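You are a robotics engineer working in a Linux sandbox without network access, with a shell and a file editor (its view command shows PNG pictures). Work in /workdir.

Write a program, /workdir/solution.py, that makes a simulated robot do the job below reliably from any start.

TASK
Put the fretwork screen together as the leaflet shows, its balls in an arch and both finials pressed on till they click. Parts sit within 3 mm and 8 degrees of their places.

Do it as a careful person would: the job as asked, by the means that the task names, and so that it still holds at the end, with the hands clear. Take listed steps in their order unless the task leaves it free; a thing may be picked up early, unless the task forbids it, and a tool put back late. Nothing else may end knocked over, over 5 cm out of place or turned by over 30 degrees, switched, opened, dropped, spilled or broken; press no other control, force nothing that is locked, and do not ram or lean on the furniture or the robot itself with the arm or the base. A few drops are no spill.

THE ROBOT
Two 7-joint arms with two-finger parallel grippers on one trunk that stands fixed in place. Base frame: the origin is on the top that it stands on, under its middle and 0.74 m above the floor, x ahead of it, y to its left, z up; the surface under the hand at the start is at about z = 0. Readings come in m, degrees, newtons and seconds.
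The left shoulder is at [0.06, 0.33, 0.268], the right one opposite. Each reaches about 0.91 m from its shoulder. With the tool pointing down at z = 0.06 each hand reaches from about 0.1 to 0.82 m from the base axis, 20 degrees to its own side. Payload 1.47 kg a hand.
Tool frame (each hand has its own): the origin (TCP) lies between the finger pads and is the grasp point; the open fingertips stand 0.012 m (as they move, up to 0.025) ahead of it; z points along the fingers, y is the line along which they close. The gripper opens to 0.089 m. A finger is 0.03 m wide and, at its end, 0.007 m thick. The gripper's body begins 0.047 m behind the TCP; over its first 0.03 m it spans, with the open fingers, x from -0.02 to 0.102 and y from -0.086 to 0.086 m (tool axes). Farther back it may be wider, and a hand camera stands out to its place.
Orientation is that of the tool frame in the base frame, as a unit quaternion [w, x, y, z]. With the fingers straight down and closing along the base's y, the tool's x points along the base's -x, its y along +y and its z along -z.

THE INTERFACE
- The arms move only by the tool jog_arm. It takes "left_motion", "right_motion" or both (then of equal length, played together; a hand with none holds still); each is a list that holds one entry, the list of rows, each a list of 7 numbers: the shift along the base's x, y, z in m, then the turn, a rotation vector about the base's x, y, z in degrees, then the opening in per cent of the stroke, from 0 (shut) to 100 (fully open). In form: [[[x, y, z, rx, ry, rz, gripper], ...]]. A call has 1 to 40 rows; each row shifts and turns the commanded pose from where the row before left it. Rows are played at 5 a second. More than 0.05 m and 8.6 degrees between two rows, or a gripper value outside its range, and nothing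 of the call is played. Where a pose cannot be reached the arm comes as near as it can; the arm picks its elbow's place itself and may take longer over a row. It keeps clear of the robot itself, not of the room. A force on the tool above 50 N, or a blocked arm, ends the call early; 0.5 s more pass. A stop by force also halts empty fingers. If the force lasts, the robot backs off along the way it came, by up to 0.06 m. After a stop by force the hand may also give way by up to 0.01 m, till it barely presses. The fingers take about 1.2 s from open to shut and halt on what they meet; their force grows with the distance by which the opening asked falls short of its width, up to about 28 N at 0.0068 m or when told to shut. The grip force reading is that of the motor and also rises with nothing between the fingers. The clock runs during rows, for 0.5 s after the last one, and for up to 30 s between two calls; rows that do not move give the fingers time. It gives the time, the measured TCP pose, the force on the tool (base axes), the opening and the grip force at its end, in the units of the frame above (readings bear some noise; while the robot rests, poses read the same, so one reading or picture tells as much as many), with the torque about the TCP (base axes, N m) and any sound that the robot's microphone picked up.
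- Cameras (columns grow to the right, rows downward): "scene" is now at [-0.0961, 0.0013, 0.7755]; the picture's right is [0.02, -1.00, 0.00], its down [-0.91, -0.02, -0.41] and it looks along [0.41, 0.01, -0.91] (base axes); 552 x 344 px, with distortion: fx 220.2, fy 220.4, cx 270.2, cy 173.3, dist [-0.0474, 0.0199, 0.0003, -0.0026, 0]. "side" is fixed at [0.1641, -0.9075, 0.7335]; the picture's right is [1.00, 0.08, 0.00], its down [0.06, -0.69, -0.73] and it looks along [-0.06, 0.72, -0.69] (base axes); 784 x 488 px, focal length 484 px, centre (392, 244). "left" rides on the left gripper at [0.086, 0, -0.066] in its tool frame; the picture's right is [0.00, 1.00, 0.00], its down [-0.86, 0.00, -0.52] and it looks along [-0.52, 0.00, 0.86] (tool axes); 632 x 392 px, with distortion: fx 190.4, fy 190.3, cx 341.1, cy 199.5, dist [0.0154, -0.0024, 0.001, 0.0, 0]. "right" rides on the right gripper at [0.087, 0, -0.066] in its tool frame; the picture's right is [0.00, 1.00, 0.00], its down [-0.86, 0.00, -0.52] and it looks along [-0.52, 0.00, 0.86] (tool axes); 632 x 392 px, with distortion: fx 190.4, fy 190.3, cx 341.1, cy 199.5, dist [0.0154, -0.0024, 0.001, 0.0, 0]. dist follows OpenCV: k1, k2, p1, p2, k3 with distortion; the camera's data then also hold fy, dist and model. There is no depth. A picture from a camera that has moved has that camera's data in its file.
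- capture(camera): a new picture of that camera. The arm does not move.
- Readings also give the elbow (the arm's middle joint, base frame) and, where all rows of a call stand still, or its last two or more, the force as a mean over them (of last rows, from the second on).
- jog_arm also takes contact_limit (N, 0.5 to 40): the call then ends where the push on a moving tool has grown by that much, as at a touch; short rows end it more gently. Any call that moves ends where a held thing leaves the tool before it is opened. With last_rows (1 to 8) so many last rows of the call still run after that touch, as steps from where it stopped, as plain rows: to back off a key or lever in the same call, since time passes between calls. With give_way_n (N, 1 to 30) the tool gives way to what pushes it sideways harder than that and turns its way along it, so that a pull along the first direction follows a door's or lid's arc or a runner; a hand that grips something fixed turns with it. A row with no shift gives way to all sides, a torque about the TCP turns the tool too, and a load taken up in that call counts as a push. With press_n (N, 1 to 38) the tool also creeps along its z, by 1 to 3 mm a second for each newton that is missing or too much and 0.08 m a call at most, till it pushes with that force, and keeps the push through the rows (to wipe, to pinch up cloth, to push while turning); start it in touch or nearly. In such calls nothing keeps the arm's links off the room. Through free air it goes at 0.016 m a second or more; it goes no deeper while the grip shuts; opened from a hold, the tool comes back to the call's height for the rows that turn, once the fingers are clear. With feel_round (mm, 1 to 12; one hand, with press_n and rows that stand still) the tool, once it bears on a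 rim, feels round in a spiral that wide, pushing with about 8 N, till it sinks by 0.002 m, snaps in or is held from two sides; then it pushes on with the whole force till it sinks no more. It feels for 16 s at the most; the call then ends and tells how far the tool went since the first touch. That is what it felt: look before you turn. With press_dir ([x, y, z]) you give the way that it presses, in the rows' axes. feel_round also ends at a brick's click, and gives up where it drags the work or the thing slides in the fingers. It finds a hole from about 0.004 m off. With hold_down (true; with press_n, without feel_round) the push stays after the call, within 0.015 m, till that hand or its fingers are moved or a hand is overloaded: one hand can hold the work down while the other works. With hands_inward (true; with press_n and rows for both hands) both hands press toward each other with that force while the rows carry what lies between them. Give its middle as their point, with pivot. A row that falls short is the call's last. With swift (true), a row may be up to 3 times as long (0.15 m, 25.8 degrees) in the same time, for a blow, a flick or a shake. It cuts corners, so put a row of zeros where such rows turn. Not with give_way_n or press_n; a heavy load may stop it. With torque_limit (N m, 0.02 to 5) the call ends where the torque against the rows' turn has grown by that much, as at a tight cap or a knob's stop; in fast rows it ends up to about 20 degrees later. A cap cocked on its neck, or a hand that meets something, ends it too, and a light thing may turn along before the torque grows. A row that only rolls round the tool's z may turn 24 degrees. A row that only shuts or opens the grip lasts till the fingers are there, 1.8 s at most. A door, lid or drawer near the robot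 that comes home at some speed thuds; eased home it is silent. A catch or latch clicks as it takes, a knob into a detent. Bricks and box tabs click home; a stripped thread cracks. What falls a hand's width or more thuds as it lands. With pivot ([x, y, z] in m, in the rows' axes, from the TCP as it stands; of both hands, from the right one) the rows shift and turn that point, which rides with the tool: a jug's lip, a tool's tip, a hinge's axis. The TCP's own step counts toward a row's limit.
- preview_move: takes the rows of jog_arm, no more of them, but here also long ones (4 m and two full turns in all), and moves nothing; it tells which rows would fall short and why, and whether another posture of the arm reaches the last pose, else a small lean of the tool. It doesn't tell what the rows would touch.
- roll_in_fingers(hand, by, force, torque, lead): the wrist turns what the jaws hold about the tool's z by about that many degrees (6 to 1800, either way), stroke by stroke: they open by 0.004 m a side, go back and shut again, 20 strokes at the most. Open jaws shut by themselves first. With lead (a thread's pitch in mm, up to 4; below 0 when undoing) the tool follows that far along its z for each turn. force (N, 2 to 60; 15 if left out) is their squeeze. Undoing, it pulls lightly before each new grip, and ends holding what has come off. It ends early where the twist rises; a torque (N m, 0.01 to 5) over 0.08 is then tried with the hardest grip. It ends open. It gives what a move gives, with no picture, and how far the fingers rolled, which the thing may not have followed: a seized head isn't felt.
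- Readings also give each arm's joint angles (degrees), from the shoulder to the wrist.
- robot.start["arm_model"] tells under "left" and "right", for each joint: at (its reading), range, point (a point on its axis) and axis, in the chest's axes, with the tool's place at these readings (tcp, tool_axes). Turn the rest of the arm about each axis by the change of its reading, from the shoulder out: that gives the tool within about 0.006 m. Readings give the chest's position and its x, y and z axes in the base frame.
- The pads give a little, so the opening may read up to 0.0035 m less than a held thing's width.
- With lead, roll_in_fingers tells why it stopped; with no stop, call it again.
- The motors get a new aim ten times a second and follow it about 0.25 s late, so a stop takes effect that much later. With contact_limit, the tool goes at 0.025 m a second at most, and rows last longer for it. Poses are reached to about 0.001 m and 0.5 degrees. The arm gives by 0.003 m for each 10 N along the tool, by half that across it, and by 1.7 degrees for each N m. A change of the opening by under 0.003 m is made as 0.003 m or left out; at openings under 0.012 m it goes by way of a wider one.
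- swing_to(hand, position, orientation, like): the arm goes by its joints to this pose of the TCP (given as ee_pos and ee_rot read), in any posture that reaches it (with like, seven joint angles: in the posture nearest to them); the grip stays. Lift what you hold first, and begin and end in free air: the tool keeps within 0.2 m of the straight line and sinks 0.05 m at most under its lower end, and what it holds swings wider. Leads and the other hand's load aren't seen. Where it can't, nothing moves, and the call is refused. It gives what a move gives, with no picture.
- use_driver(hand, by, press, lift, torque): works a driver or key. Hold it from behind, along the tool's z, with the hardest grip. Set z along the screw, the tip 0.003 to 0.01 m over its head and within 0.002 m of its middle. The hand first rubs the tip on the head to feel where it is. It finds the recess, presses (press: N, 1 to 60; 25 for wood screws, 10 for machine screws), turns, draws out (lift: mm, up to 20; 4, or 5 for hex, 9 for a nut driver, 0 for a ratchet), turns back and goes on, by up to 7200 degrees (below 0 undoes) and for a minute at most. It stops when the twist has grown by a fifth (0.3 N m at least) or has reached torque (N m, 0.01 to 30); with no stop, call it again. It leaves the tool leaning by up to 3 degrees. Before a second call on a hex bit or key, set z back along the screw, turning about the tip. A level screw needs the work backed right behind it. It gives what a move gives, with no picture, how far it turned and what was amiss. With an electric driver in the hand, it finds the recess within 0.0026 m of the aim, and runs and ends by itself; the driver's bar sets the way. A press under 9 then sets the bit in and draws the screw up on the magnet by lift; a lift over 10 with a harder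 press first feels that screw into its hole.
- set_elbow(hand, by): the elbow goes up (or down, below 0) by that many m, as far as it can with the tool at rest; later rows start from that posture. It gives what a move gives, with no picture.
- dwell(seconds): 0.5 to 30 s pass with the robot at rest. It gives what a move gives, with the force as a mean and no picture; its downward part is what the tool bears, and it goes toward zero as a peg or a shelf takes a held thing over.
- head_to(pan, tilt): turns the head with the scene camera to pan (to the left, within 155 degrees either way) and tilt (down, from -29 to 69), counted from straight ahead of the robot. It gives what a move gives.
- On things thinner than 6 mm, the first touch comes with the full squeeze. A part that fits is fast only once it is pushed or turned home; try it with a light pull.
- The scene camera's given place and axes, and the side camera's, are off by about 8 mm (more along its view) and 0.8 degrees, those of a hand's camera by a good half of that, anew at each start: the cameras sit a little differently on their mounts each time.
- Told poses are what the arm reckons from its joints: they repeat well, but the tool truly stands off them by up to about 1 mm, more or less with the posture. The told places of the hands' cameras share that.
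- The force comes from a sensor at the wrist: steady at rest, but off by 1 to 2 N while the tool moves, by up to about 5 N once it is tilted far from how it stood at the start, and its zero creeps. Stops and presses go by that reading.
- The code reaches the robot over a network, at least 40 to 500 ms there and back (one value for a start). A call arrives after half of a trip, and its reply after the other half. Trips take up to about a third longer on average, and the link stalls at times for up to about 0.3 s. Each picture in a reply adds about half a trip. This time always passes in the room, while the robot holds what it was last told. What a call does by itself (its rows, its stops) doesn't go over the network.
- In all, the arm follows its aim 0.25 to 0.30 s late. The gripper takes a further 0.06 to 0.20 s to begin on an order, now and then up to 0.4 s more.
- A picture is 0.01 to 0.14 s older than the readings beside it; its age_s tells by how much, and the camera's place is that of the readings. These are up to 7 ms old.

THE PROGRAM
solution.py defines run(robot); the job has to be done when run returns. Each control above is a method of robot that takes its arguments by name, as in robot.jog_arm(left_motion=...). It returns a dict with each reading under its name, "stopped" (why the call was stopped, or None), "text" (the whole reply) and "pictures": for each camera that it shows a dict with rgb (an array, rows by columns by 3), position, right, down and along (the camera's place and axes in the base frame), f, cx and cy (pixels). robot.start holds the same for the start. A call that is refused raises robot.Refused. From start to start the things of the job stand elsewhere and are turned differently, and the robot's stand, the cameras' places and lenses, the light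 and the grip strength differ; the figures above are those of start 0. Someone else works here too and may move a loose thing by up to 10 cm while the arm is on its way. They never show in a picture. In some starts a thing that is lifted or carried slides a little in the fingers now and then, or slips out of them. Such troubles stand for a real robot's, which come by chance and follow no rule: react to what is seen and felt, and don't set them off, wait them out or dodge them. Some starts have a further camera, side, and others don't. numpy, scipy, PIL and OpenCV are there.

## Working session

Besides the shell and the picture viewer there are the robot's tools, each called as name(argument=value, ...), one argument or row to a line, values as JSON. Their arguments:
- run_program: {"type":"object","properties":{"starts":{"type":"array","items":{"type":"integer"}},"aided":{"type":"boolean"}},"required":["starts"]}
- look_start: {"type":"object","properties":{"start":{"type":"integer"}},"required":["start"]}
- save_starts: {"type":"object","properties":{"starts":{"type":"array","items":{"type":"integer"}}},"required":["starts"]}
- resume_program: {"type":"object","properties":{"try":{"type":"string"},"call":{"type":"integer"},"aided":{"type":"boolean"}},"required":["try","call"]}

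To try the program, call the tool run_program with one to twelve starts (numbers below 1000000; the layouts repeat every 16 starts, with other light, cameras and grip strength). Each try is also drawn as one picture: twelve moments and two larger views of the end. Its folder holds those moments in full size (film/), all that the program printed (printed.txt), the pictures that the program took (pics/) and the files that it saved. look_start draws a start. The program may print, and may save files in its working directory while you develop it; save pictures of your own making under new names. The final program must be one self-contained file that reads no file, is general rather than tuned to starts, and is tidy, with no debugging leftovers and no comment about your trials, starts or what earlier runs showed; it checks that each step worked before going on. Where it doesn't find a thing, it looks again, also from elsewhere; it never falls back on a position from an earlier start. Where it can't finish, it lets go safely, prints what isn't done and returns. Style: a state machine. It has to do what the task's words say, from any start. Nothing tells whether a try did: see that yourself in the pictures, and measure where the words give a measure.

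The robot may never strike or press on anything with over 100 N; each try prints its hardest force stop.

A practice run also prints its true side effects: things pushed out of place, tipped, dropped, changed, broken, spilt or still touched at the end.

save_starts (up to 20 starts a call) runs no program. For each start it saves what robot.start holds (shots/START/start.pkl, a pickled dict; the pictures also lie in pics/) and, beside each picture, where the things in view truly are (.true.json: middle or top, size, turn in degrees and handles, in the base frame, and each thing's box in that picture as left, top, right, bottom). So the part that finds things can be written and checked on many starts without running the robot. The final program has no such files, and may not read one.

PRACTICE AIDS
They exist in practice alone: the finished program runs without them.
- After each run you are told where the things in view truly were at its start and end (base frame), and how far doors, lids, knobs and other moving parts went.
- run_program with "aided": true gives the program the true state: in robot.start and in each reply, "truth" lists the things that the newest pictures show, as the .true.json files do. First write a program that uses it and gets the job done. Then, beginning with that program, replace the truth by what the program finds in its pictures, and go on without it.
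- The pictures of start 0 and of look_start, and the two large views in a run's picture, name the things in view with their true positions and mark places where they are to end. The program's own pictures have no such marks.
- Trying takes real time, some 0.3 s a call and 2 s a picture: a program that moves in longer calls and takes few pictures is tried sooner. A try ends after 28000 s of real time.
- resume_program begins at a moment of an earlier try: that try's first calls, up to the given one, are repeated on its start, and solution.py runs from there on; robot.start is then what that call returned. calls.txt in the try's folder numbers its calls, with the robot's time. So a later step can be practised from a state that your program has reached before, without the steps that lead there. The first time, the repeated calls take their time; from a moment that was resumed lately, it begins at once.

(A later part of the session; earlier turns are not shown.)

```bash
cd /workdir; ls; ls src dev runs; cat src/00_head.py
```

```text
dev
pics
runs
shots
solution.py
src
start0
tmp
dev:
build.py
cam0.py
e1.py
e2.py
e3.py
kin0.py
mont.py
xlib.py

runs:
002_start0
003_start0
004_start15

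src:
00_head.py
10_arm.py
"""Assemble the fretwork screen: spindles, posts, balls, top rail, finials.

Everything is found in pictures by fitting the parts' known shapes.  Moves are planned against a
model of the arms and of what has been seen.  The job is a state machine (class Job): each part is
found, taken, measured in the fingers, set in under force control and checked by eye.
Units are metres, degrees and newtons; poses are 4 x 4 matrices in the base frame.
"""
import itertools

import cv2
import numpy as np
from scipy import ndimage
from scipy.sparse.csgraph import dijkstra
from scipy.spatial.transform import Rotation

X, Y, Z = np.eye(3)


class Setback(Exception):
    """A step did not work; the state machine decides what to do next."""


# ----------------------------------------------------------------------------- geometry

def unit(v):
    v = np.asarray(v, float)
    return v / np.maximum(np.linalg.norm(v, axis=-1, keepdims=True), 1e-12)


def turn(vector):
    """Rotation matrix of a rotation vector in degrees."""
    return Rotation.from_rotvec(np.radians(vector)).as_matrix()


def turn_between(a, b):
    """Rotation vector in degrees that takes the axes of pose a to those of pose b."""
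    return np.degrees(Rotation.from_matrix(b[..., :3, :3] @ np.swapaxes(a[..., :3, :3], -1, -2)).as_rotvec())


def pose(position=(0, 0, 0), rotation=np.eye(3)):
    T = np.eye(4)
    T[:3, :3], T[:3, 3] = rotation, position
    return T


def flat_pose(x, y, z, yaw):
    return pose((x, y, z), turn(Z * yaw))


def axis_pose(position, axis, across=X):
    """A pose whose z is axis and whose x is as near to across as can be."""
    z = unit(axis)
    y = np.cross(z, across)
    y = unit(y if np.linalg.norm(y) > 1e-3 else np.cross(z, Y))
    return pose(position, np.column_stack([np.cross(y, z), y, z]))


def inverse(T):
    return pose(-T[:3, :3].T @ T[:3, 3], T[:3, :3].T)


def apply(T, points):
    return np.asarray(points, float) @ T[:3, :3].T + T[:3, 3]


def shifted(T, shift):
    return pose(T[:3, 3] + shift, T[:3, :3])


def between(a, b, share):
    return pose(a[:3, 3] + share * (b[:3, 3] - a[:3, 3]), turn(share * turn_between(a, b)) @ a[:3, :3])


def distance(a, b):
    return float(np.linalg.norm(a[:3, 3] - b[:3, 3]))


def angle(a, b):
    return float(np.degrees(np.arccos(np.clip(unit(a) @ unit(b), -1, 1))))


def yaw_of(T):
    return float(np.degrees(np.arctan2(T[1, 0], T[0, 0])))


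def heading(yaw):
    yaw = np.radians(yaw)
    return np.stack([np.cos(yaw), np.sin(yaw), 0 * yaw], -1)


def tool_axes(yaw, lean=0.0):
    """Fingers down, the camera behind them as seen along yaw; lean tips them away from the camera."""
    return turn(Z * yaw) @ turn(-Y * lean) @ np.diag([-1.0, 1.0, -1.0])


def steps_between(a, b, shift, twist):
    return max(1, int(np.ceil(max(distance(a, b) / shift, np.linalg.norm(turn_between(a, b)) / twist) - 1e-6)))


def line_through(poses, shift=0.015, twist=6.0):
    """Closely spaced poses along the straight lines through the given ones."""
    line = [poses[0]]
    for a, b in zip(poses, poses[1:]):
        n = steps_between(a, b, shift, twist)
        line += [between(a, b, (i + 1) / n) for i in range(n)]
    return np.array(line)


def beads(points, radius, spacing=None):
    """Spheres (x, y, z, r) strung along a line through the points."""
    points = np.array(points, float)
    centres = [points[0]]
        n = int(np.ceil(np.linalg.norm(b - a) / (spacing or 0.9 * radius)))
        centres += [a + (b - a) * (i + 1) / n for i in range(n)]
    return np.column_stack([centres, np.full(len(centres), radius)])


def moved_spheres(T, spheres):
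    return np.column_stack([apply(T, spheres[:, :3]), spheres[:, 3]])


class Solid:
    """An obstacle: a box of the given size about a pose, grown by a radius."""

    def __init__(self, T, size=(0, 0, 0), radius=0.0):
        self.T, self.half, self.radius = T, np.asarray(size, float) / 2, radius
        span = np.abs(T[:3, :3]) @ self.half + radius
        self.low, self.high = T[:3, 3] - span, T[:3, 3] + span

    def distances(self, points):
        d = np.abs((points - self.T[:3, 3]) @ self.T[:3, :3]) - self.half
        return np.linalg.norm(np.maximum(d, 0), axis=-1) + np.minimum(d.max(-1), 0) - self.radius


def slab(low, high):
    low, high = np.array(low, float), np.array(high, float)
    return Solid(pose((low + high) / 2), high - low)


def rod(a, b, radius):
    a, b = np.array(a, float), np.array(b, float)
    return Solid(axis_pose((a + b) / 2, b - a), (0, 0, np.linalg.norm(b - a)), radius)


FAR = 0.04      # clearances beyond this are all the same


def clearance(centres, radii, solids):
    """Least gap between each set of spheres (sets, spheres, 3) and the solids."""
    gaps = np.full(centres.shape[:2], FAR)
    low, high = centres.min(0) - radii[:, None] - FAR, centres.max(0) + radii[:, None] + FAR
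    for solid in solids:
        near = np.flatnonzero(np.all((low < solid.high) & (high > solid.low), 1))
        if len(near):
            gaps[:, near] = np.minimum(gaps[:, near], solid.distances(centres[:, near]) - radii[near])
    return gaps.min(1)


def sphere_gap(a, radii_a, b, radii_b):
    """Least gap between sets of spheres a and b, set by set."""
    squares = (a * a).sum(-1)[..., :, None] + (b * b).sum(-1)[..., None, :] - 2 * a @ np.swapaxes(b, -1, -2)
    return (np.sqrt(np.maximum(squares, 0)) - radii_a[:, None] - radii_b).min((-1, -2))
```

```bash
cd /workdir; cat src/10_arm.py; cat dev/build.py; cat dev/xlib.py; cat dev/cam0.py; cat dev/mont.py
```

```text
# ----------------------------------------------------------------------------- the arms

STROKE = 0.0887
PALM = 0.047
UPPER_ARM = np.array([0.0525, 0, 0.293])
FOREARM = np.array([-0.0775, 0, 0.3425])
WRIST = np.array([-0.076, 0, 0.247])
HALF_TURN = np.diag([-1.0, -1.0, 1.0])
LINKS = [   # of the right arm, each in its joint's frame; the left arm is its mirror image
    np.vstack([beads([(0, 0, -0.25), (0, 0, -0.04)], 0.051, 0.03), beads([(0, -0.012, 0), (0, 0.03, 0)], 0.053)]),
    np.vstack([beads([(0, 0.086, 0), (0, 0.086, 0.105), (0, 0, 0.105)], 0.052), beads([(0, 0, 0.14), (0, 0, 0.22)], 0.048)]),
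    beads([(0, 0, 0.25), (0.0525, -0.03, 0.293), (0.0525, 0.03, 0.293)], 0.05),
    beads([(0, -0.086, 0), (-0.0775, -0.078, 0.085), (-0.0775, 0, 0.085), (-0.0775, 0, 0.17)], 0.047),
    beads([(0, 0, -0.15), (0, -0.05, -0.07), (0, -0.05, 0), (0, 0.03, 0)], 0.042),
    beads([(-0.035, 0.005, 0), (-0.076, 0, 0), (-0.076, 0, 0.085)], 0.043)]
MAST = [rod((0, 0, -0.1), (0, 0, 0.02), 0.056), rod((0, 0, 0), (0, 0, 0.11), 0.036),
        slab((-0.1, -0.028, 0.09), (0.076, 0.028, 0.135)), rod((0, 0, 0.12), (-0.05, 0, 0.72), 0.03),
        Solid(pose((-0.08, 0, 0.8)), radius=0.11)]


def finger_reach(gap):
    """How far the fingertips stand ahead of the TCP: they swing on links as they close."""
    return float(np.sqrt(0.055 ** 2 - (0.0355 - (STROKE - gap) / 2) ** 2) - 0.030)


def gripper_spheres(gap):
    """The gripper in the tool frame, with a margin that grows away from the fingertips."""
    tip, spheres = finger_reach(gap), []
    knuckle = [np.interp(gap, (0, 0.036, 0.053, STROKE), v) for v in ((0.044, 0.06, 0.067, 0.078), (-0.042, -0.047, -0.052, -0.067))]
    for s in (-1, 1):
        spheres += [(x, s * (gap / 2 + 0.0035), tip - back, 0.004)
                    for x in (-0.0115, -0.004, 0.004, 0.0115) for back in (0.0035, 0.011, 0.019, 0.028, 0.038)]
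        spheres += [(x, s * (gap / 2 + 0.007), tip - back, 0.007) for x in (-0.004, 0.004) for back in (0.017, 0.027, 0.037)]
        spheres += [(0, s * y, z, 0.013) for y, z in np.linspace((gap / 2 + 0.011, tip - 0.047), knuckle, 4)]
        spheres += [(x, s * y, -0.06, 0.016) for x in (-0.012, 0.012) for y in (0.012, 0.037)]
        spheres += [(0, s * 0.026, -0.082, 0.033), (0, s * 0.018, -0.108, 0.041), (0, s * 0.012, -0.14, 0.044),
                    (-0.044, s * 0.016, -0.094, 0.024), (-0.044, s * 0.016, -0.114, 0.024)]
    return np.array(spheres + [(0.092, 0, -0.078, 0.025), (0.068, 0, -0.098, 0.014), (0.05, 0, -0.11, 0.014)])


def axis_turns(axis, radians):
    c, s = np.cos(radians), np.sin(radians)
    o, i = np.zeros_like(c), np.ones_like(c)
    rows = [c, o, s, o, i, o, -s, o, c] if axis == 'y' else [c, -s, o, s, c, o, o, o, i]
    return np.stack(rows, -1).reshape(np.shape(radians) + (3, 3))


class Arm:
    """Kinematics and shape of one arm.  Postures are rows of seven joint angles."""

    def __init__(self, side, start):
        model = start['arm_model'][side]
        self.shoulder = np.array(start['chest position']) + model['point'][0]
        self.limits = np.array(model['range'], float)
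        self.mirror = -1 if side == 'left' else 1
        self.signs = np.array([self.mirror, 1] * 3 + [self.mirror])
        self.links = [spheres * [1, self.mirror, 1, 1] for spheres in LINKS]
        self.link_of = np.concatenate([np.full(len(s), i) for i, s in enumerate(self.links)])
        self.flange = rod(self.shoulder * [1, 1, 0] - 0.04 * Z, self.shoulder * [1, 1, 0] - 0.015 * Z, 0.068)

    def frames(self, postures):
        """Origins and axes of the six links and the tool."""
        q = np.radians(np.atleast_2d(postures) * self.signs)
        axes = list(itertools.accumulate((axis_turns('zy'[i % 2], q[:, i]) for i in range(7)), np.matmul))
        shoulder = np.broadcast_to(self.shoulder, (len(q), 3))
        elbow = shoulder + axes[2] @ UPPER_ARM
        wrist = elbow + axes[3] @ FOREARM
        origins = [shoulder, shoulder, shoulder, elbow, wrist, wrist, wrist + axes[5] @ WRIST]
        return np.stack(origins, 1), np.stack(axes[:6] + [axes[6] @ HALF_TURN], 1)

    def tool(self, posture):
        origins, axes = self.frames(posture)
        return pose(origins[0, 6], axes[0, 6])

    def slack(self, postures):
        return np.minimum(postures - self.limits[:, 0], self.limits[:, 1] - postures).min(-1)

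    def postures(self, T):
        """All postures that reach a pose, in closed form for a grid of last-joint angles."""
        q7 = np.radians(np.arange(-170, 171, 2.5))
        R6 = T[:3, :3] @ HALF_TURN @ axis_turns('z', -q7)
        wrist = T[:3, 3] - self.shoulder - R6 @ WRIST
        upper, fore, found = np.linalg.norm(UPPER_ARM), np.linalg.norm(FOREARM), []
        with np.errstate(invalid='ignore'):
            q4 = (np.arccos(((wrist ** 2).sum(1) - upper ** 2 - fore ** 2) / (2 * upper * fore))
                  + np.arcsin(UPPER_ARM[0] / upper) - np.arcsin(FOREARM[0] / fore))
            seen6 = np.einsum('nji,nj->ni', R6, wrist)
            spread = np.arccos((axis_turns('y', -q4) @ UPPER_ARM + FOREARM)[:, 2] / np.hypot(seen6[:, 0], seen6[:, 2]))
        for bend, s in itertools.product((1, -1), repeat=2):
            q6 = np.arctan2(-seen6[:, 0], seen6[:, 2]) + bend * spread
            R5 = R6 @ axis_turns('y', -q6)
            seen5 = np.einsum('nji,nj->ni', R5, wrist)
            q5 = np.arctan2(seen5[:, 1], -seen5[:, 0])
            R3 = R5 @ axis_turns('z', -q5) @ axis_turns('y', -q4)
            found.append(np.column_stack([np.arctan2(s * R3[:, 1, 2], s * R3[:, 0, 2]), s * np.arccos(np.clip(R3[:, 2, 2], -1, 1)),
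                                          np.arctan2(s * R3[:, 2, 1], -s * R3[:, 2, 0]), q4, q5, q6, q7]))
        q = (np.degrees(np.vstack(found)) * self.signs - self.limits[:, 0]) % 360 + self.limits[:, 0]
        return q[self.slack(q) > 3]

    def follow(self, postures, line):
        """Postures along a line of poses when the joints move as little as they can, as in a jog.

        Returns (starts, poses, 7), with NaN where the line is lost."""
        q, path = np.array(np.atleast_2d(postures), float), []
        for T in line:
            for _ in range(3):
                origins, axes = self.frames(q)
                pivots = np.stack([axes[:, i, :, 1 if i % 2 else 2] for i in range(7)], 1) * self.signs[:, None]
                J = np.concatenate([np.cross(pivots, origins[:, 6:] - origins), pivots], 2)
                miss = np.hstack([T[:3, 3] - origins[:, 6], 0.5 * np.cross(axes[:, 6], T[:3, :3], axis=-2).sum(-1)])
                step = J @ np.linalg.solve(np.swapaxes(J, 1, 2) @ J + 1e-6 * np.eye(6), miss[..., None])
                q = q + np.degrees(np.clip(step[..., 0], -0.2, 0.2))
            path.append(np.where(np.abs(miss).max(1, keepdims=True) < 1e-3, q, np.nan))
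        return np.stack(path, 1)

    def spheres(self, postures, tool):
        origins, axes = self.frames(postures)
        groups = self.links + [tool]
        centres = [origins[:, None, i] + s[:, :3] @ np.swapaxes(axes[:, i], 1, 2) for i, s in enumerate(groups)]
        return np.concatenate(centres, 1), np.concatenate([s[:, 3] for s in groups])

    def own_gap(self, centres, radii):
        """Least gap between links of this arm that can meet."""
        link = np.r_[self.link_of, np.full(len(radii) - len(self.link_of), 6)]
        clear_of_wrist = np.arange(len(radii)) >= len(self.link_of) - 1
        pairs = ((link == 0, link >= 3), ((link == 1) | (link == 2), link >= 5), (link == 3, clear_of_wrist))
        return np.min([sphere_gap(centres[:, a], radii[a], centres[:, b], radii[b]) for a, b in pairs], 0)


class Space:
    """Where one arm may go, given its tool's shape, the obstacles and the other arm."""
    LINK_MARGIN = 0.006
    TRAVEL_MARGIN = 0.012
    WEIGHTS = np.array([1.0, 1.0, 1.0, 1.0, 0.7, 0.7, 0.5])

    def __init__(self, arm, tool, solids, other):
        self.arm, self.tool, self.solids, self.other = arm, tool, solids, other
        self.random = np.random.default_rng(0)

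    def tool_gaps(self, poses):
        poses = np.asarray(poses)
        centres = self.tool[:, :3] @ np.swapaxes(poses[:, :3, :3], 1, 2) + poses[:, None, :3, 3]
        columns = [rod(self.arm.shoulder * [1, s, 0], self.arm.shoulder * [1, s, 1], 0.049) for s in (-1, 1)]
        return clearance(centres, self.tool[:, 3], self.solids + columns)

    def gaps(self, postures, with_tool=True):
        """Clearance of each posture; that of the tool from the room may be left out."""
        centres, radii = self.arm.spheres(postures, self.tool)
        moving = slice(len(self.arm.links[0]), len(radii) if with_tool else len(self.arm.link_of))
        grown = radii + self.LINK_MARGIN * (np.arange(len(radii)) < len(self.arm.link_of))
        gaps = np.minimum(clearance(centres[:, moving], grown[moving], self.solids), self.arm.own_gap(centres, radii))
        low, high = centres.min((0, 1)) - 0.16, centres.max((0, 1)) + 0.16
        near = self.other[np.all((self.other[:, :3] > low) & (self.other[:, :3] < high), 1)]
        if len(near):
            gaps = np.minimum(gaps, sphere_gap(centres, grown, near[:, :3], near[:, 3]) - self.LINK_MARGIN)
        return gaps

    def effort(self, a, b):
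        return np.linalg.norm((a - b) * self.WEIGHTS, axis=-1)

    def line_gap(self, posture, poses, with_tool=True):
        """Clearance of a jog through the poses; below zero too if a joint would run out."""
        path = self.arm.follow(posture, line_through(poses))[0]
        if not np.all(self.arm.slack(path) > 1):
            return -1.0
        return float(self.gaps(path, with_tool).min())

    def postures_for(self, poses, near):
        """Postures for the first pose from which a jog leads through the others, and their costs."""
        line = line_through(poses[::-1], 0.025, 10)
        ends = self.arm.postures(line[0])
        if len(ends):
            gaps = self.gaps(ends, False)
            ends = ends[gaps > 0]
            ends = ends[np.argsort(self.strain(ends, gaps[gaps > 0]) + self.effort(ends, near))[:60:4]]
        if len(ends):
            paths = self.arm.follow(ends, line)
            paths = paths[np.all(self.arm.slack(paths) > 3, 1)]
            if len(paths):
                flat = paths.reshape(-1, 7)
                gaps = self.gaps(flat, False)
                strain = np.where(gaps > 0, self.strain(flat, gaps), np.inf).reshape(len(paths), -1).max(1)
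                costs = strain + self.effort(paths[:, -1], near)
                return [(costs[i], paths[i, -1]) for i in np.argsort(costs) if np.isfinite(costs[i])]
        return []

    def strain(self, postures, gaps):
        """What speaks against a posture, in degrees of joint travel that it is worth to avoid it."""
        if not len(postures):
            return np.zeros(0)
        elbow_height = self.arm.frames(postures)[0][:, 3, 2]
        return (6000 * np.maximum(0.025 - gaps, 0) + 4 * np.maximum(15 - self.arm.slack(postures), 0)
                + 400 * np.maximum(0.42 - elbow_height, 0) + 4 * np.maximum(45 - postures[:, 3], 0))

    def swing_is_clear(self, a, b, ends):
        """Whether the joints can go straight from a to b; margins shrink towards the route's ends."""
        path = np.linspace(a, b, int(np.abs(b - a).sum() / 5) + 3)
        for postures in (path[2::5], path):
            need = np.min([gap - 0.001 + 0.0004 * self.effort(postures, end) for end, gap in ends], 0)
            if np.any(self.gaps(postures) < np.minimum(need, self.TRAVEL_MARGIN)):
                return False
        return True

    def route(self, start, goal):
        """Postures to swing through, found on a roadmap that is checked only where it is used."""
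        nodes = np.array([start, goal], float)
        ends = list(zip(nodes, self.gaps(nodes)))
        verdicts = {}
        for spread in (0, 12, 25, 45, 70):
            if spread:
                more = start + self.random.uniform(0, 1, (60, 1)) * (goal - start) + self.random.normal(0, spread, (60, 7))
                more = more[self.arm.slack(more) > 4]
                nodes = np.vstack([nodes, more[self.gaps(more) > self.TRAVEL_MARGIN]]) if len(more) else nodes
            costs = self.effort(nodes[:, None], nodes[None]) + 25
            for (i, j), clear in verdicts.items():
                costs[i, j] = costs[j, i] = costs[i, j] * clear
            for _ in range(60):
                reach, before = dijkstra(costs, indices=0, return_predecessors=True)
                if not np.isfinite(reach[1]):
                    break
                way = [1]
                while way[0]:
                    way.insert(0, before[way[0]])
                for i, j in zip(way, way[1:]):
                    if (i, j) not in verdicts:
                        verdicts[i, j] = verdicts[j, i] = self.swing_is_clear(nodes[i], nodes[j], ends)
                    if not verdicts[i, j]:
                        costs[i, j] = costs[j, i] = 0
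                        break
                else:
                    return [q for i, j in zip(way, way[1:]) for q in self.gentle_steps(nodes[i], nodes[j])]
        return None

    def gentle_steps(self, a, b):
        """Split a swing till the tool stays near the straight line, as the controller demands."""
        track = self.arm.frames(np.linspace(a, b, 12))[0][:, 6]
        stray = np.linalg.norm(track - np.linspace(track[0], track[-1], 12), axis=1).max()
        if stray < 0.14 and track[:, 2].min() > min(track[0, 2], track[-1, 2]) - 0.035:
            return [b]
        return self.gentle_steps(a, (a + b) / 2) + self.gentle_steps((a + b) / 2, b)
import glob,re,sys
def source(dev=True,extra=(),upto=None):
    out=[]
    for f in sorted(glob.glob('/workdir/src/*.py')):
        if upto and f.split('/')[-1][:2]>upto: continue
        out.append(open(f).read())
    s=''.join(out)
    if not dev:
        s=re.sub(r'(?ms)^[ ]*# DEV<.*?# DEV>\n','',s); s=re.sub(r'(?m)^.*# DEV\n','',s)
    return s+''.join('\n'+open(e).read() for e in extra)
def load(extra=(),upto=None):
    import types
    src=source(True,extra,upto); open('/workdir/tmp/_sol.py','w').write(src)
    m=types.ModuleType('sol'); exec(compile(src,'/workdir/tmp/_sol.py','exec'),m.__dict__); return m
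if __name__=='__main__':
    a=sys.argv[1:]
    final='final' in a
    open('/workdir/solution.py','w').write(source(not final,[x for x in a if x.endswith('.py')]))
import numpy as np, time, pickle
from scipy.spatial.transform import Rotation as Rot
np.set_printoptions(suppress=True,precision=4,linewidth=200)
def q2R(q): return Rot.from_quat([q[1],q[2],q[3],q[0]]).as_matrix()
def R2q(R):
    x,y,z,w=Rot.from_matrix(R).as_quat(); return [float(w),float(x),float(y),float(z)]
def rv(v): return Rot.from_rotvec(np.radians(v)).as_matrix()
DOWN=np.diag([-1.,1,-1])
def ori(yaw=0,pitch=0,roll=0):
    # pitch>0: fingers point forward (away from the camera side)
    return rv([0,0,yaw])@rv([0,-pitch,0])@rv([roll,0,0])@DOWN
class X:
    def __init__(s,robot):
        s.r=robot; s.last=robot.start; s.g={'left':100,'right':100}; s.log=[]; s.cmd={h:s.pose(h) for h in s.g}; s.n=0
    def pose(s,h): return np.array(s.last[h+'_ee_pos']),q2R(s.last[h+'_ee_rot'])
    def rows(s,h,p,R,g=None,step=0.04,ang=8):
        p0,R0=s.cmd[h]
        if p is None: p=p0
        if R is None: R=R0
        d=np.array(p)-p0; w=np.degrees(Rot.from_matrix(R@R0.T).as_rotvec())
        n=max(1,int(np.ceil(max(np.linalg.norm(d)/step,np.linalg.norm(w)/ang)-1e-9)))
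        if g is not None: s.g[h]=g
        s.cmd[h]=(np.array(p,float),R)
        return [[*map(float,d/n),*map(float,w/n),float(s.g[h])]]*n
    def note(s,tag,r):
        s.last=r; s.log.append((tag,{k:v for k,v in r.items() if k!='pictures'}))
        return r
    def show(s,tag,h,r):
        pp,RR=s.pose(h); p,R=s.cmd[h]
        known=('clock','left_','right_','chest','head','truth','pictures','text','stopped','left joints allow','right joints allow')
        print(s.n,tag,h,'t',r['clock'],'stop',r['stopped'],'pos',pp,'err',np.round((pp-p)*1000,1),np.round(np.degrees(Rot.from_matrix(RR@R.T).as_rotvec()),1),'F',r[h+'_wrist_force'],'T',r[h+'_torque'],'gap',r[h+'_finger_gap'],r[h+'_grasp_force'],'q',np.round(r[h+'_joint angles']).astype(int).tolist(),{k:v for k,v in r.items() if not k.startswith(known)})
    def move(s,h,p=None,R=None,g=None,step=0.04,ang=8,extra=0,**kw):
        rows=s.rows(h,p,R,g,step,ang)+[[0,0,0,0,0,0,s.g[h]]]*extra
        while rows:
            r=s.note('move',s.r.jog_arm(**{h+'_motion':[rows[:40]]},**kw)); s.n+=1; rows=rows[40:]
            s.show('move',h,r)
            if r['stopped'] or 'press_n' in kw: s.cmd[h]=s.pose(h); break
        return r
    def by(s,h,d,**kw): return s.move(h,s.cmd[h][0]+np.array(d),**kw)
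    def swing(s,h,p,R,like=None):
        try: r=s.note('swing',s.r.swing_to(hand=h,position=list(map(float,p)),orientation=R2q(R),**({'like':list(map(float,like))} if like is not None else {})))
        except s.r.Refused as e: s.n+=1; print('refused',e); return None
        s.n+=1; s.cmd[h]=(np.array(p,float),R); s.show('swing',h,r); return r
    def cap(s,c):
        r=s.r.capture(camera=c); s.n+=1; print(s.n,'cap',c); s.log.append(('cap',c,{k:v for k,v in s.last.items() if k!='pictures'},r)); return r
    def save(s): pickle.dump(s.log,open('log.pkl','wb'))
    def truth(s,name):
        return [t for t in s.cap('scene')['truth'] if name in t['name']]
def campose(cpos,look,up):
    """tool pose that puts the hand camera at cpos looking along look; picture's up ~ up"""
    a=np.array(look,float); a/=np.linalg.norm(a); d=-np.array(up,float); d-=a*(d@a); d/=np.linalg.norm(d); r=np.cross(d,a)
    C=np.array([[0,1,0],[-.856,0,-.517],[-.517,0,.856]]).T
    R=np.array([r,d,a]).T@C.T
    R=Rot.from_matrix(R).as_matrix()
    return np.array(cpos)-R@np.array([.0865,0,-.066]),R
import numpy as np
def project(pic,P):
    C=np.array([pic['right'],pic['down'],pic['along']],float); X=(P-np.array(pic['position']))@C.T
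    z=np.maximum(X[...,2],1e-4); x,y=X[...,0]/z,X[...,1]/z; r2=np.minimum(x*x+y*y,6)
    k=pic.get('dist',[0]*5); g=1+k[0]*r2+k[1]*r2*r2
    u=x*g+2*k[2]*x*y+k[3]*(r2+2*x*x); v=y*g+k[2]*(r2+2*y*y)+2*k[3]*x*y
    return np.stack([pic['f']*u+pic['cx'],pic.get('fy',pic['f'])*v+pic['cy']],-1),X[...,2]
import cv2
def topview(pic,x0,x1,y0,y1,z,res,grid=0.1):
    xs=np.arange(x1,x0,-res); ys=np.arange(y1,y0,-res)
    G=np.stack([*np.meshgrid(xs,ys,indexing='ij'),np.full((len(xs),len(ys)),z)],-1)
    uv,d=project(pic,G); uv[d<0.02]=-9
    im=cv2.remap(np.ascontiguousarray(pic['rgb'][...,::-1]),uv[...,0].astype(np.float32),uv[...,1].astype(np.float32),cv2.INTER_CUBIC)
    if grid:
        ov=im.copy()
        for t in np.arange(-1.5,1.5,grid):
            r=int(round((x1-t)/res)); c=int(round((y1-t)/res))
            cv2.line(ov,(0,r),(9999,r),(255,0,0),1); cv2.line(ov,(c,0),(c,9999),(255,0,0),1)
            cv2.putText(im,'%g'%round(t*100,1),(0,r),0,.4,(0,0,255)); cv2.putText(im,'%g'%round(t*100,1),(c,10),0,.4,(0,0,255))
        im=cv2.addWeighted(im,.7,ov,.3,0)
    return im
import cv2,sys,numpy as np
def mont(ims,cols,out=None):
    h=max(i.shape[0] for i in ims); w=max(i.shape[1] for i in ims)
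    ims=[cv2.copyMakeBorder(i,0,h-i.shape[0],0,w-i.shape[1],cv2.BORDER_CONSTANT) for i in ims]
    while len(ims)%cols: ims.append(np.zeros_like(ims[0]))
    m=np.vstack([np.hstack(ims[i:i+cols]) for i in range(0,len(ims),cols)])
    if out: cv2.imwrite(out,m)
    return m
if __name__=='__main__':
    # mont.py out cols scale file[:x0,y0,x1,y1] ...
    out,cols,sc=sys.argv[1],int(sys.argv[2]),float(sys.argv[3]); ims=[]
    for a in sys.argv[4:]:
        f,*c=a.split(':'); im=cv2.imread(f)
        if c: x0,y0,x1,y1=map(int,c[0].split(',')); im=im[y0:y1,x0:x1]
        im=cv2.resize(im,None,fx=sc,fy=sc,interpolation=cv2.INTER_CUBIC if sc>1 else cv2.INTER_AREA)
        cv2.putText(im,f.split('/')[-1][:-4],(4,14),0,0.45,(0,0,255),1); ims.append(im)
    mont(ims,cols,out)
```

```bash
cd /workdir; python3 dev/mont.py tmp/a.png 2 1.3 shots/0/pics/000_scene.png shots/0/pics/000_left.png shots/0/pics/000_right.png shots/3/pics/000_scene.png; ls runs/002_start0/pics runs/003_start0/pics | head -80; cat shots/0/pics/000_scene.true.json | head -50; cat shots/0/pics/000_left.json
```

```text
runs/002_start0/pics:
000_left.json
000_left.png
000_right.json
000_right.png
000_scene.json
000_scene.png
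000_side.json
000_side.png
002_left.json
002_left.png
008_left.json
008_left.png
011_left.json
011_left.png
013_left.json
013_left.png
017_left.json
017_left.png
019_left.json
019_left.png
021_right.json
021_right.png
024_right.json
024_right.png
026_right.json
026_right.png
027_side.json
027_side.png
028_scene.json
028_scene.png

runs/003_start0/pics:
000_left.json
000_left.png
000_right.json
000_right.png
000_scene.json
000_scene.png
000_side.json
000_side.png
005_right.json
005_right.png
008_right.json
008_right.png
009_left.json
009_left.png
012_right.json
012_right.png
013_left.json
013_left.png
016_right.json
016_right.png
017_left.json
017_left.png
019_right.json
019_right.png
020_left.json
020_left.png
023_right.json
023_right.png
024_left.json
024_left.png
028_left.json
028_left.png
030_left.json
030_left.png
032_left.json
032_left.png
037_right.json
037_right.png
038_left.json
038_left.png
041_right.json
041_right.png
050_scene.json
050_scene.png
053_left.json
053_left.png
056_left.json
{"time_s": 0.0, "things": [{"name": "low spindle", "centre": [0.205, 0.377, 0.086], "size": [0.02, 0.02, 0.157], "yaw": -82.0, "tilt": 0, "foot_top_z": [0.007, 0.164], "box": [153, 159, 174, 178]}, {"name": "maple ball", "centre": [0.11, -0.024, 0.016], "size": [0.035, 0.035, 0.032], "yaw": -161.0, "tilt": 0, "foot_top_z": [0.0, 0.032], "box": [274, 199, 284, 209]}, {"name": "middle spindle", "centre": [0.189, 0.496, 0.086], "size": [0.02, 0.02, 0.157], "yaw": -82.0, "tilt": 0, "foot_top_z": [0.007, 0.164], "box": [114, 162, 129, 172]}, {"name": "maple ball", "centre": [0.128, -0.219, 0.016], "size": [0.035, 0.035, 0.032], "yaw": -135.0, "tilt": 0, "foot_top_z": [0.0, 0.032], "box": [328, 195, 338, 206]}, {"name": "high spindle", "centre": [0.213, 0.317, 0.086], "size": [0.02, 0.02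, 0.157], "yaw": -82.0, "tilt": 0, "foot_top_z": [0.007, 0.164], "box": [172, 157, 190, 177]}, {"name": "maple ball", "centre": [0.219, -0.42, 0.028], "size": [0.035, 0.035, 0.032], "yaw": -123.0, "tilt": 0, "foot_top_z": [0.012, 0.044], "box": [379, 172, 389, 182]}, {"name": "middle spindle", "centre": [0.197, 0.436, 0.086], "size": [0.02, 0.02, 0.157], "yaw": -82.0, "tilt": 0, "foot_top_z": [0.007, 0.164], "box": [133, 161, 158, 177]}, {"name": "maple ball", "centre": [0.36, -0.559, 0.017], "size": [0.035, 0.035, 0.032], "yaw": -100.0, "tilt": 65, "foot_top_z": [-0.008, 0.043], "box": [405, 142, 415, 151]}, {"name": "low spindle", "centre": [0.276, 0.416, 0.086], "size": [0.02, 0.02, 0.157], "yaw": -82.0, "tilt": 0, "foot_top_z": [0.007, 0.164], "box": [146, 139, 168, 161]}, {"name": "maple ball", "centre": [0.132, -0.528, 0.016], "size": [0.035, 0.035, 0.032], "yaw": 92.0, "tilt": 0, "foot_top_z": [0.0, 0.032]}, {"name": "end post", "centre": [0.266, 0.491, 0.095], "size": [0.028, 0.028, 0.176], "yaw": -82.0, "tilt": 0, "foot_top_z": [0.007, 0.183], "box": [119, 139, 149, 165]}, {"name": "end post", "centre": [0.285, 0.342, 0.095], "size": [0.028, 0.028, 0.176], "yaw": -82.0, "tilt": 0, "foot_top_z": [0.007, 0.183], "box": [166, 134, 188, 161]}, {"name": "top rail", "centre": [0.327, -0.015, 0.009], "size": [0.36, 0.036, 0.018], "yaw": 85.0, "tilt": 0, "foot_top_z": [0.0, 0.018], "box": [231, 143, 322, 161]}, {"name": "acorn finial", "centre": [0.242, -0.533, 0.012], "size": [0.026, 0.026, 0.04], "yaw": 28.0, "tilt": 96, "foot_top_z": [-0.005, 0.03], "box": [404, 170, 417, 176]}, {"name": "acorn finial", "centre": [0.323, -0.312, 0.012], "size": [0.026, 0.026, 0.04], "yaw": 139.0, "tilt": 96, "foot_top_z": [-0.005, 0.03], "box": [345, 148, 355, 158]}, {"name": "leaflet",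 "centre": [0.484, -0.329, 0.133], "size": [0.42, 0.193, 0.265], "yaw": -89.0, "tilt": 0, "foot_top_z": [0.0, 0.265], "box": [300, 60, 434, 142]}]}{"position": [0.3197, 0.2246, 0.339], "right": [0.001, 1.0, 0.0006], "down": [0.8545, -0.0012, 0.5193], "along": [0.5193, -0.0, -0.8545], "f": 190.4, "cx": 341.1, "cy": 199.5, "fy": 190.3, "dist": [0.0154, -0.0024, 0.001, 0.0, 0], "model": "radial", "age_s": 0.074}
```

View /workdir/tmp/a.png

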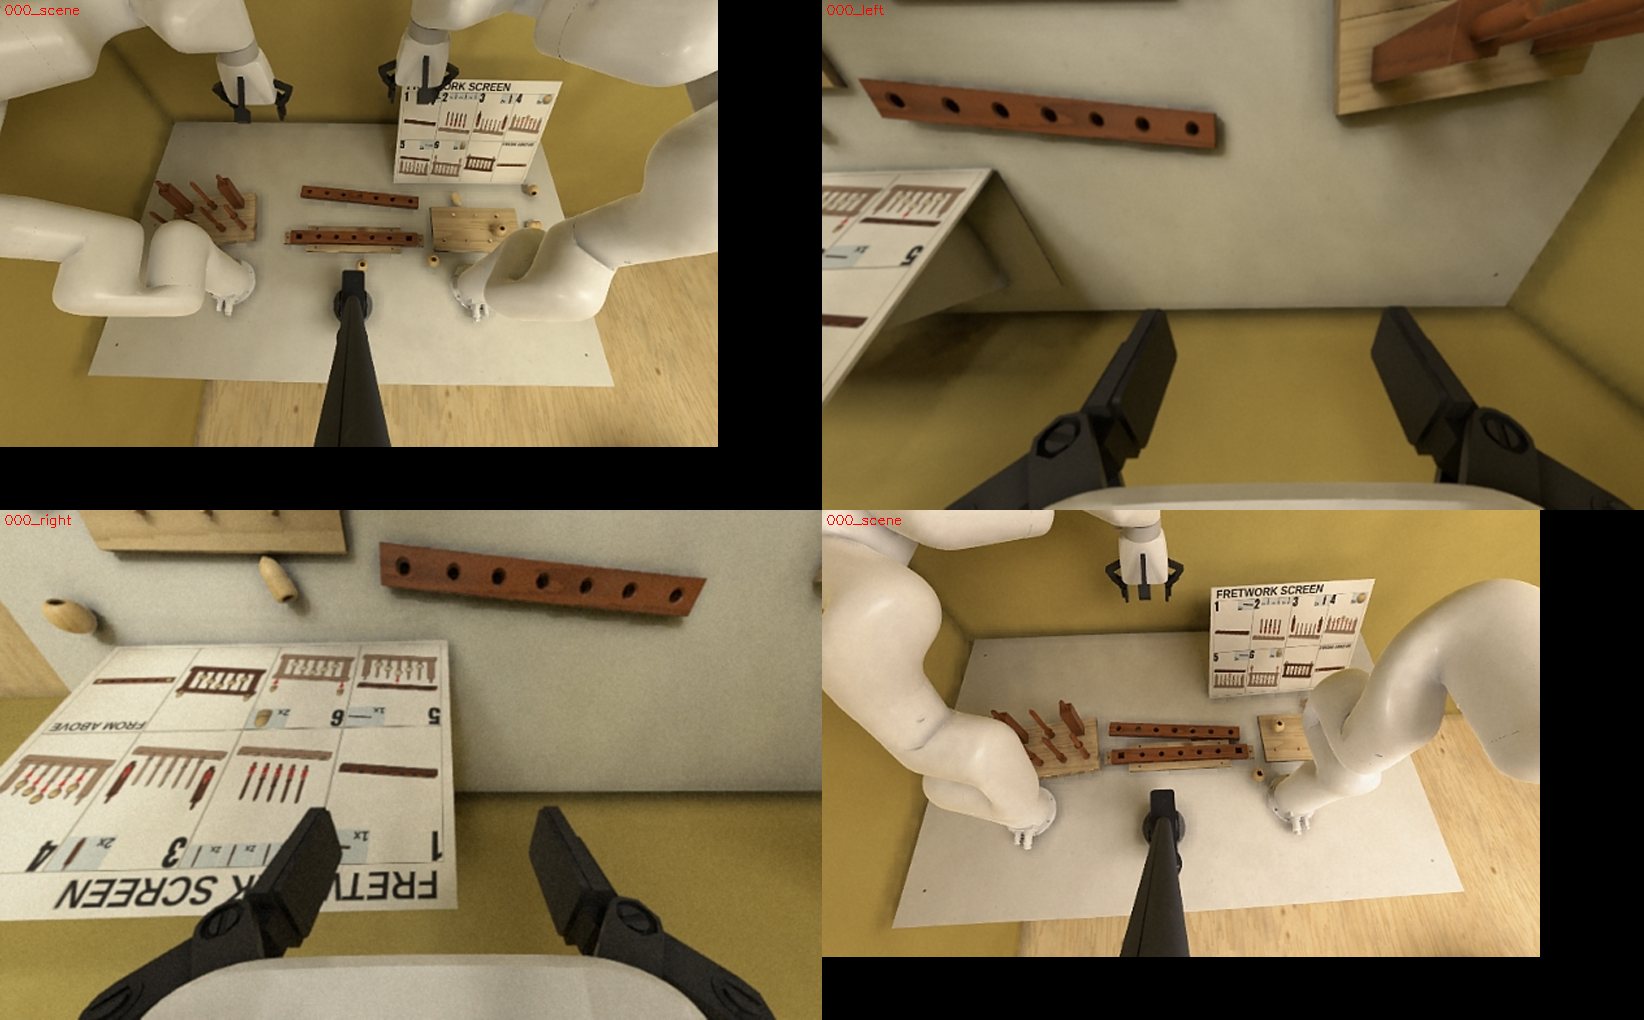

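View /workdir/start0/pics/000_side.png

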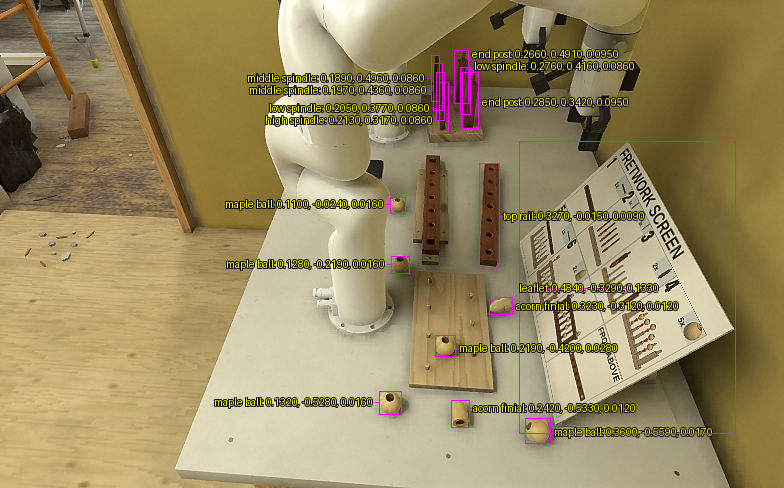

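```bash
cd /workdir; python3 dev/mont.py tmp/a.png 3 1.0 runs/002_start0/pics/0{02,08,11,13,17,19}_left.png runs/002_start0/pics/0{21,24,26}_right.png; python3 dev/mont.py tmp/b.png 3 1.0 runs/003_start0/pics/0{09,13,20,24,28,30,32,38,53}_left.png runs/003_start0/pics/0{12,23,41}_right.png
```

```text
(no output)
```

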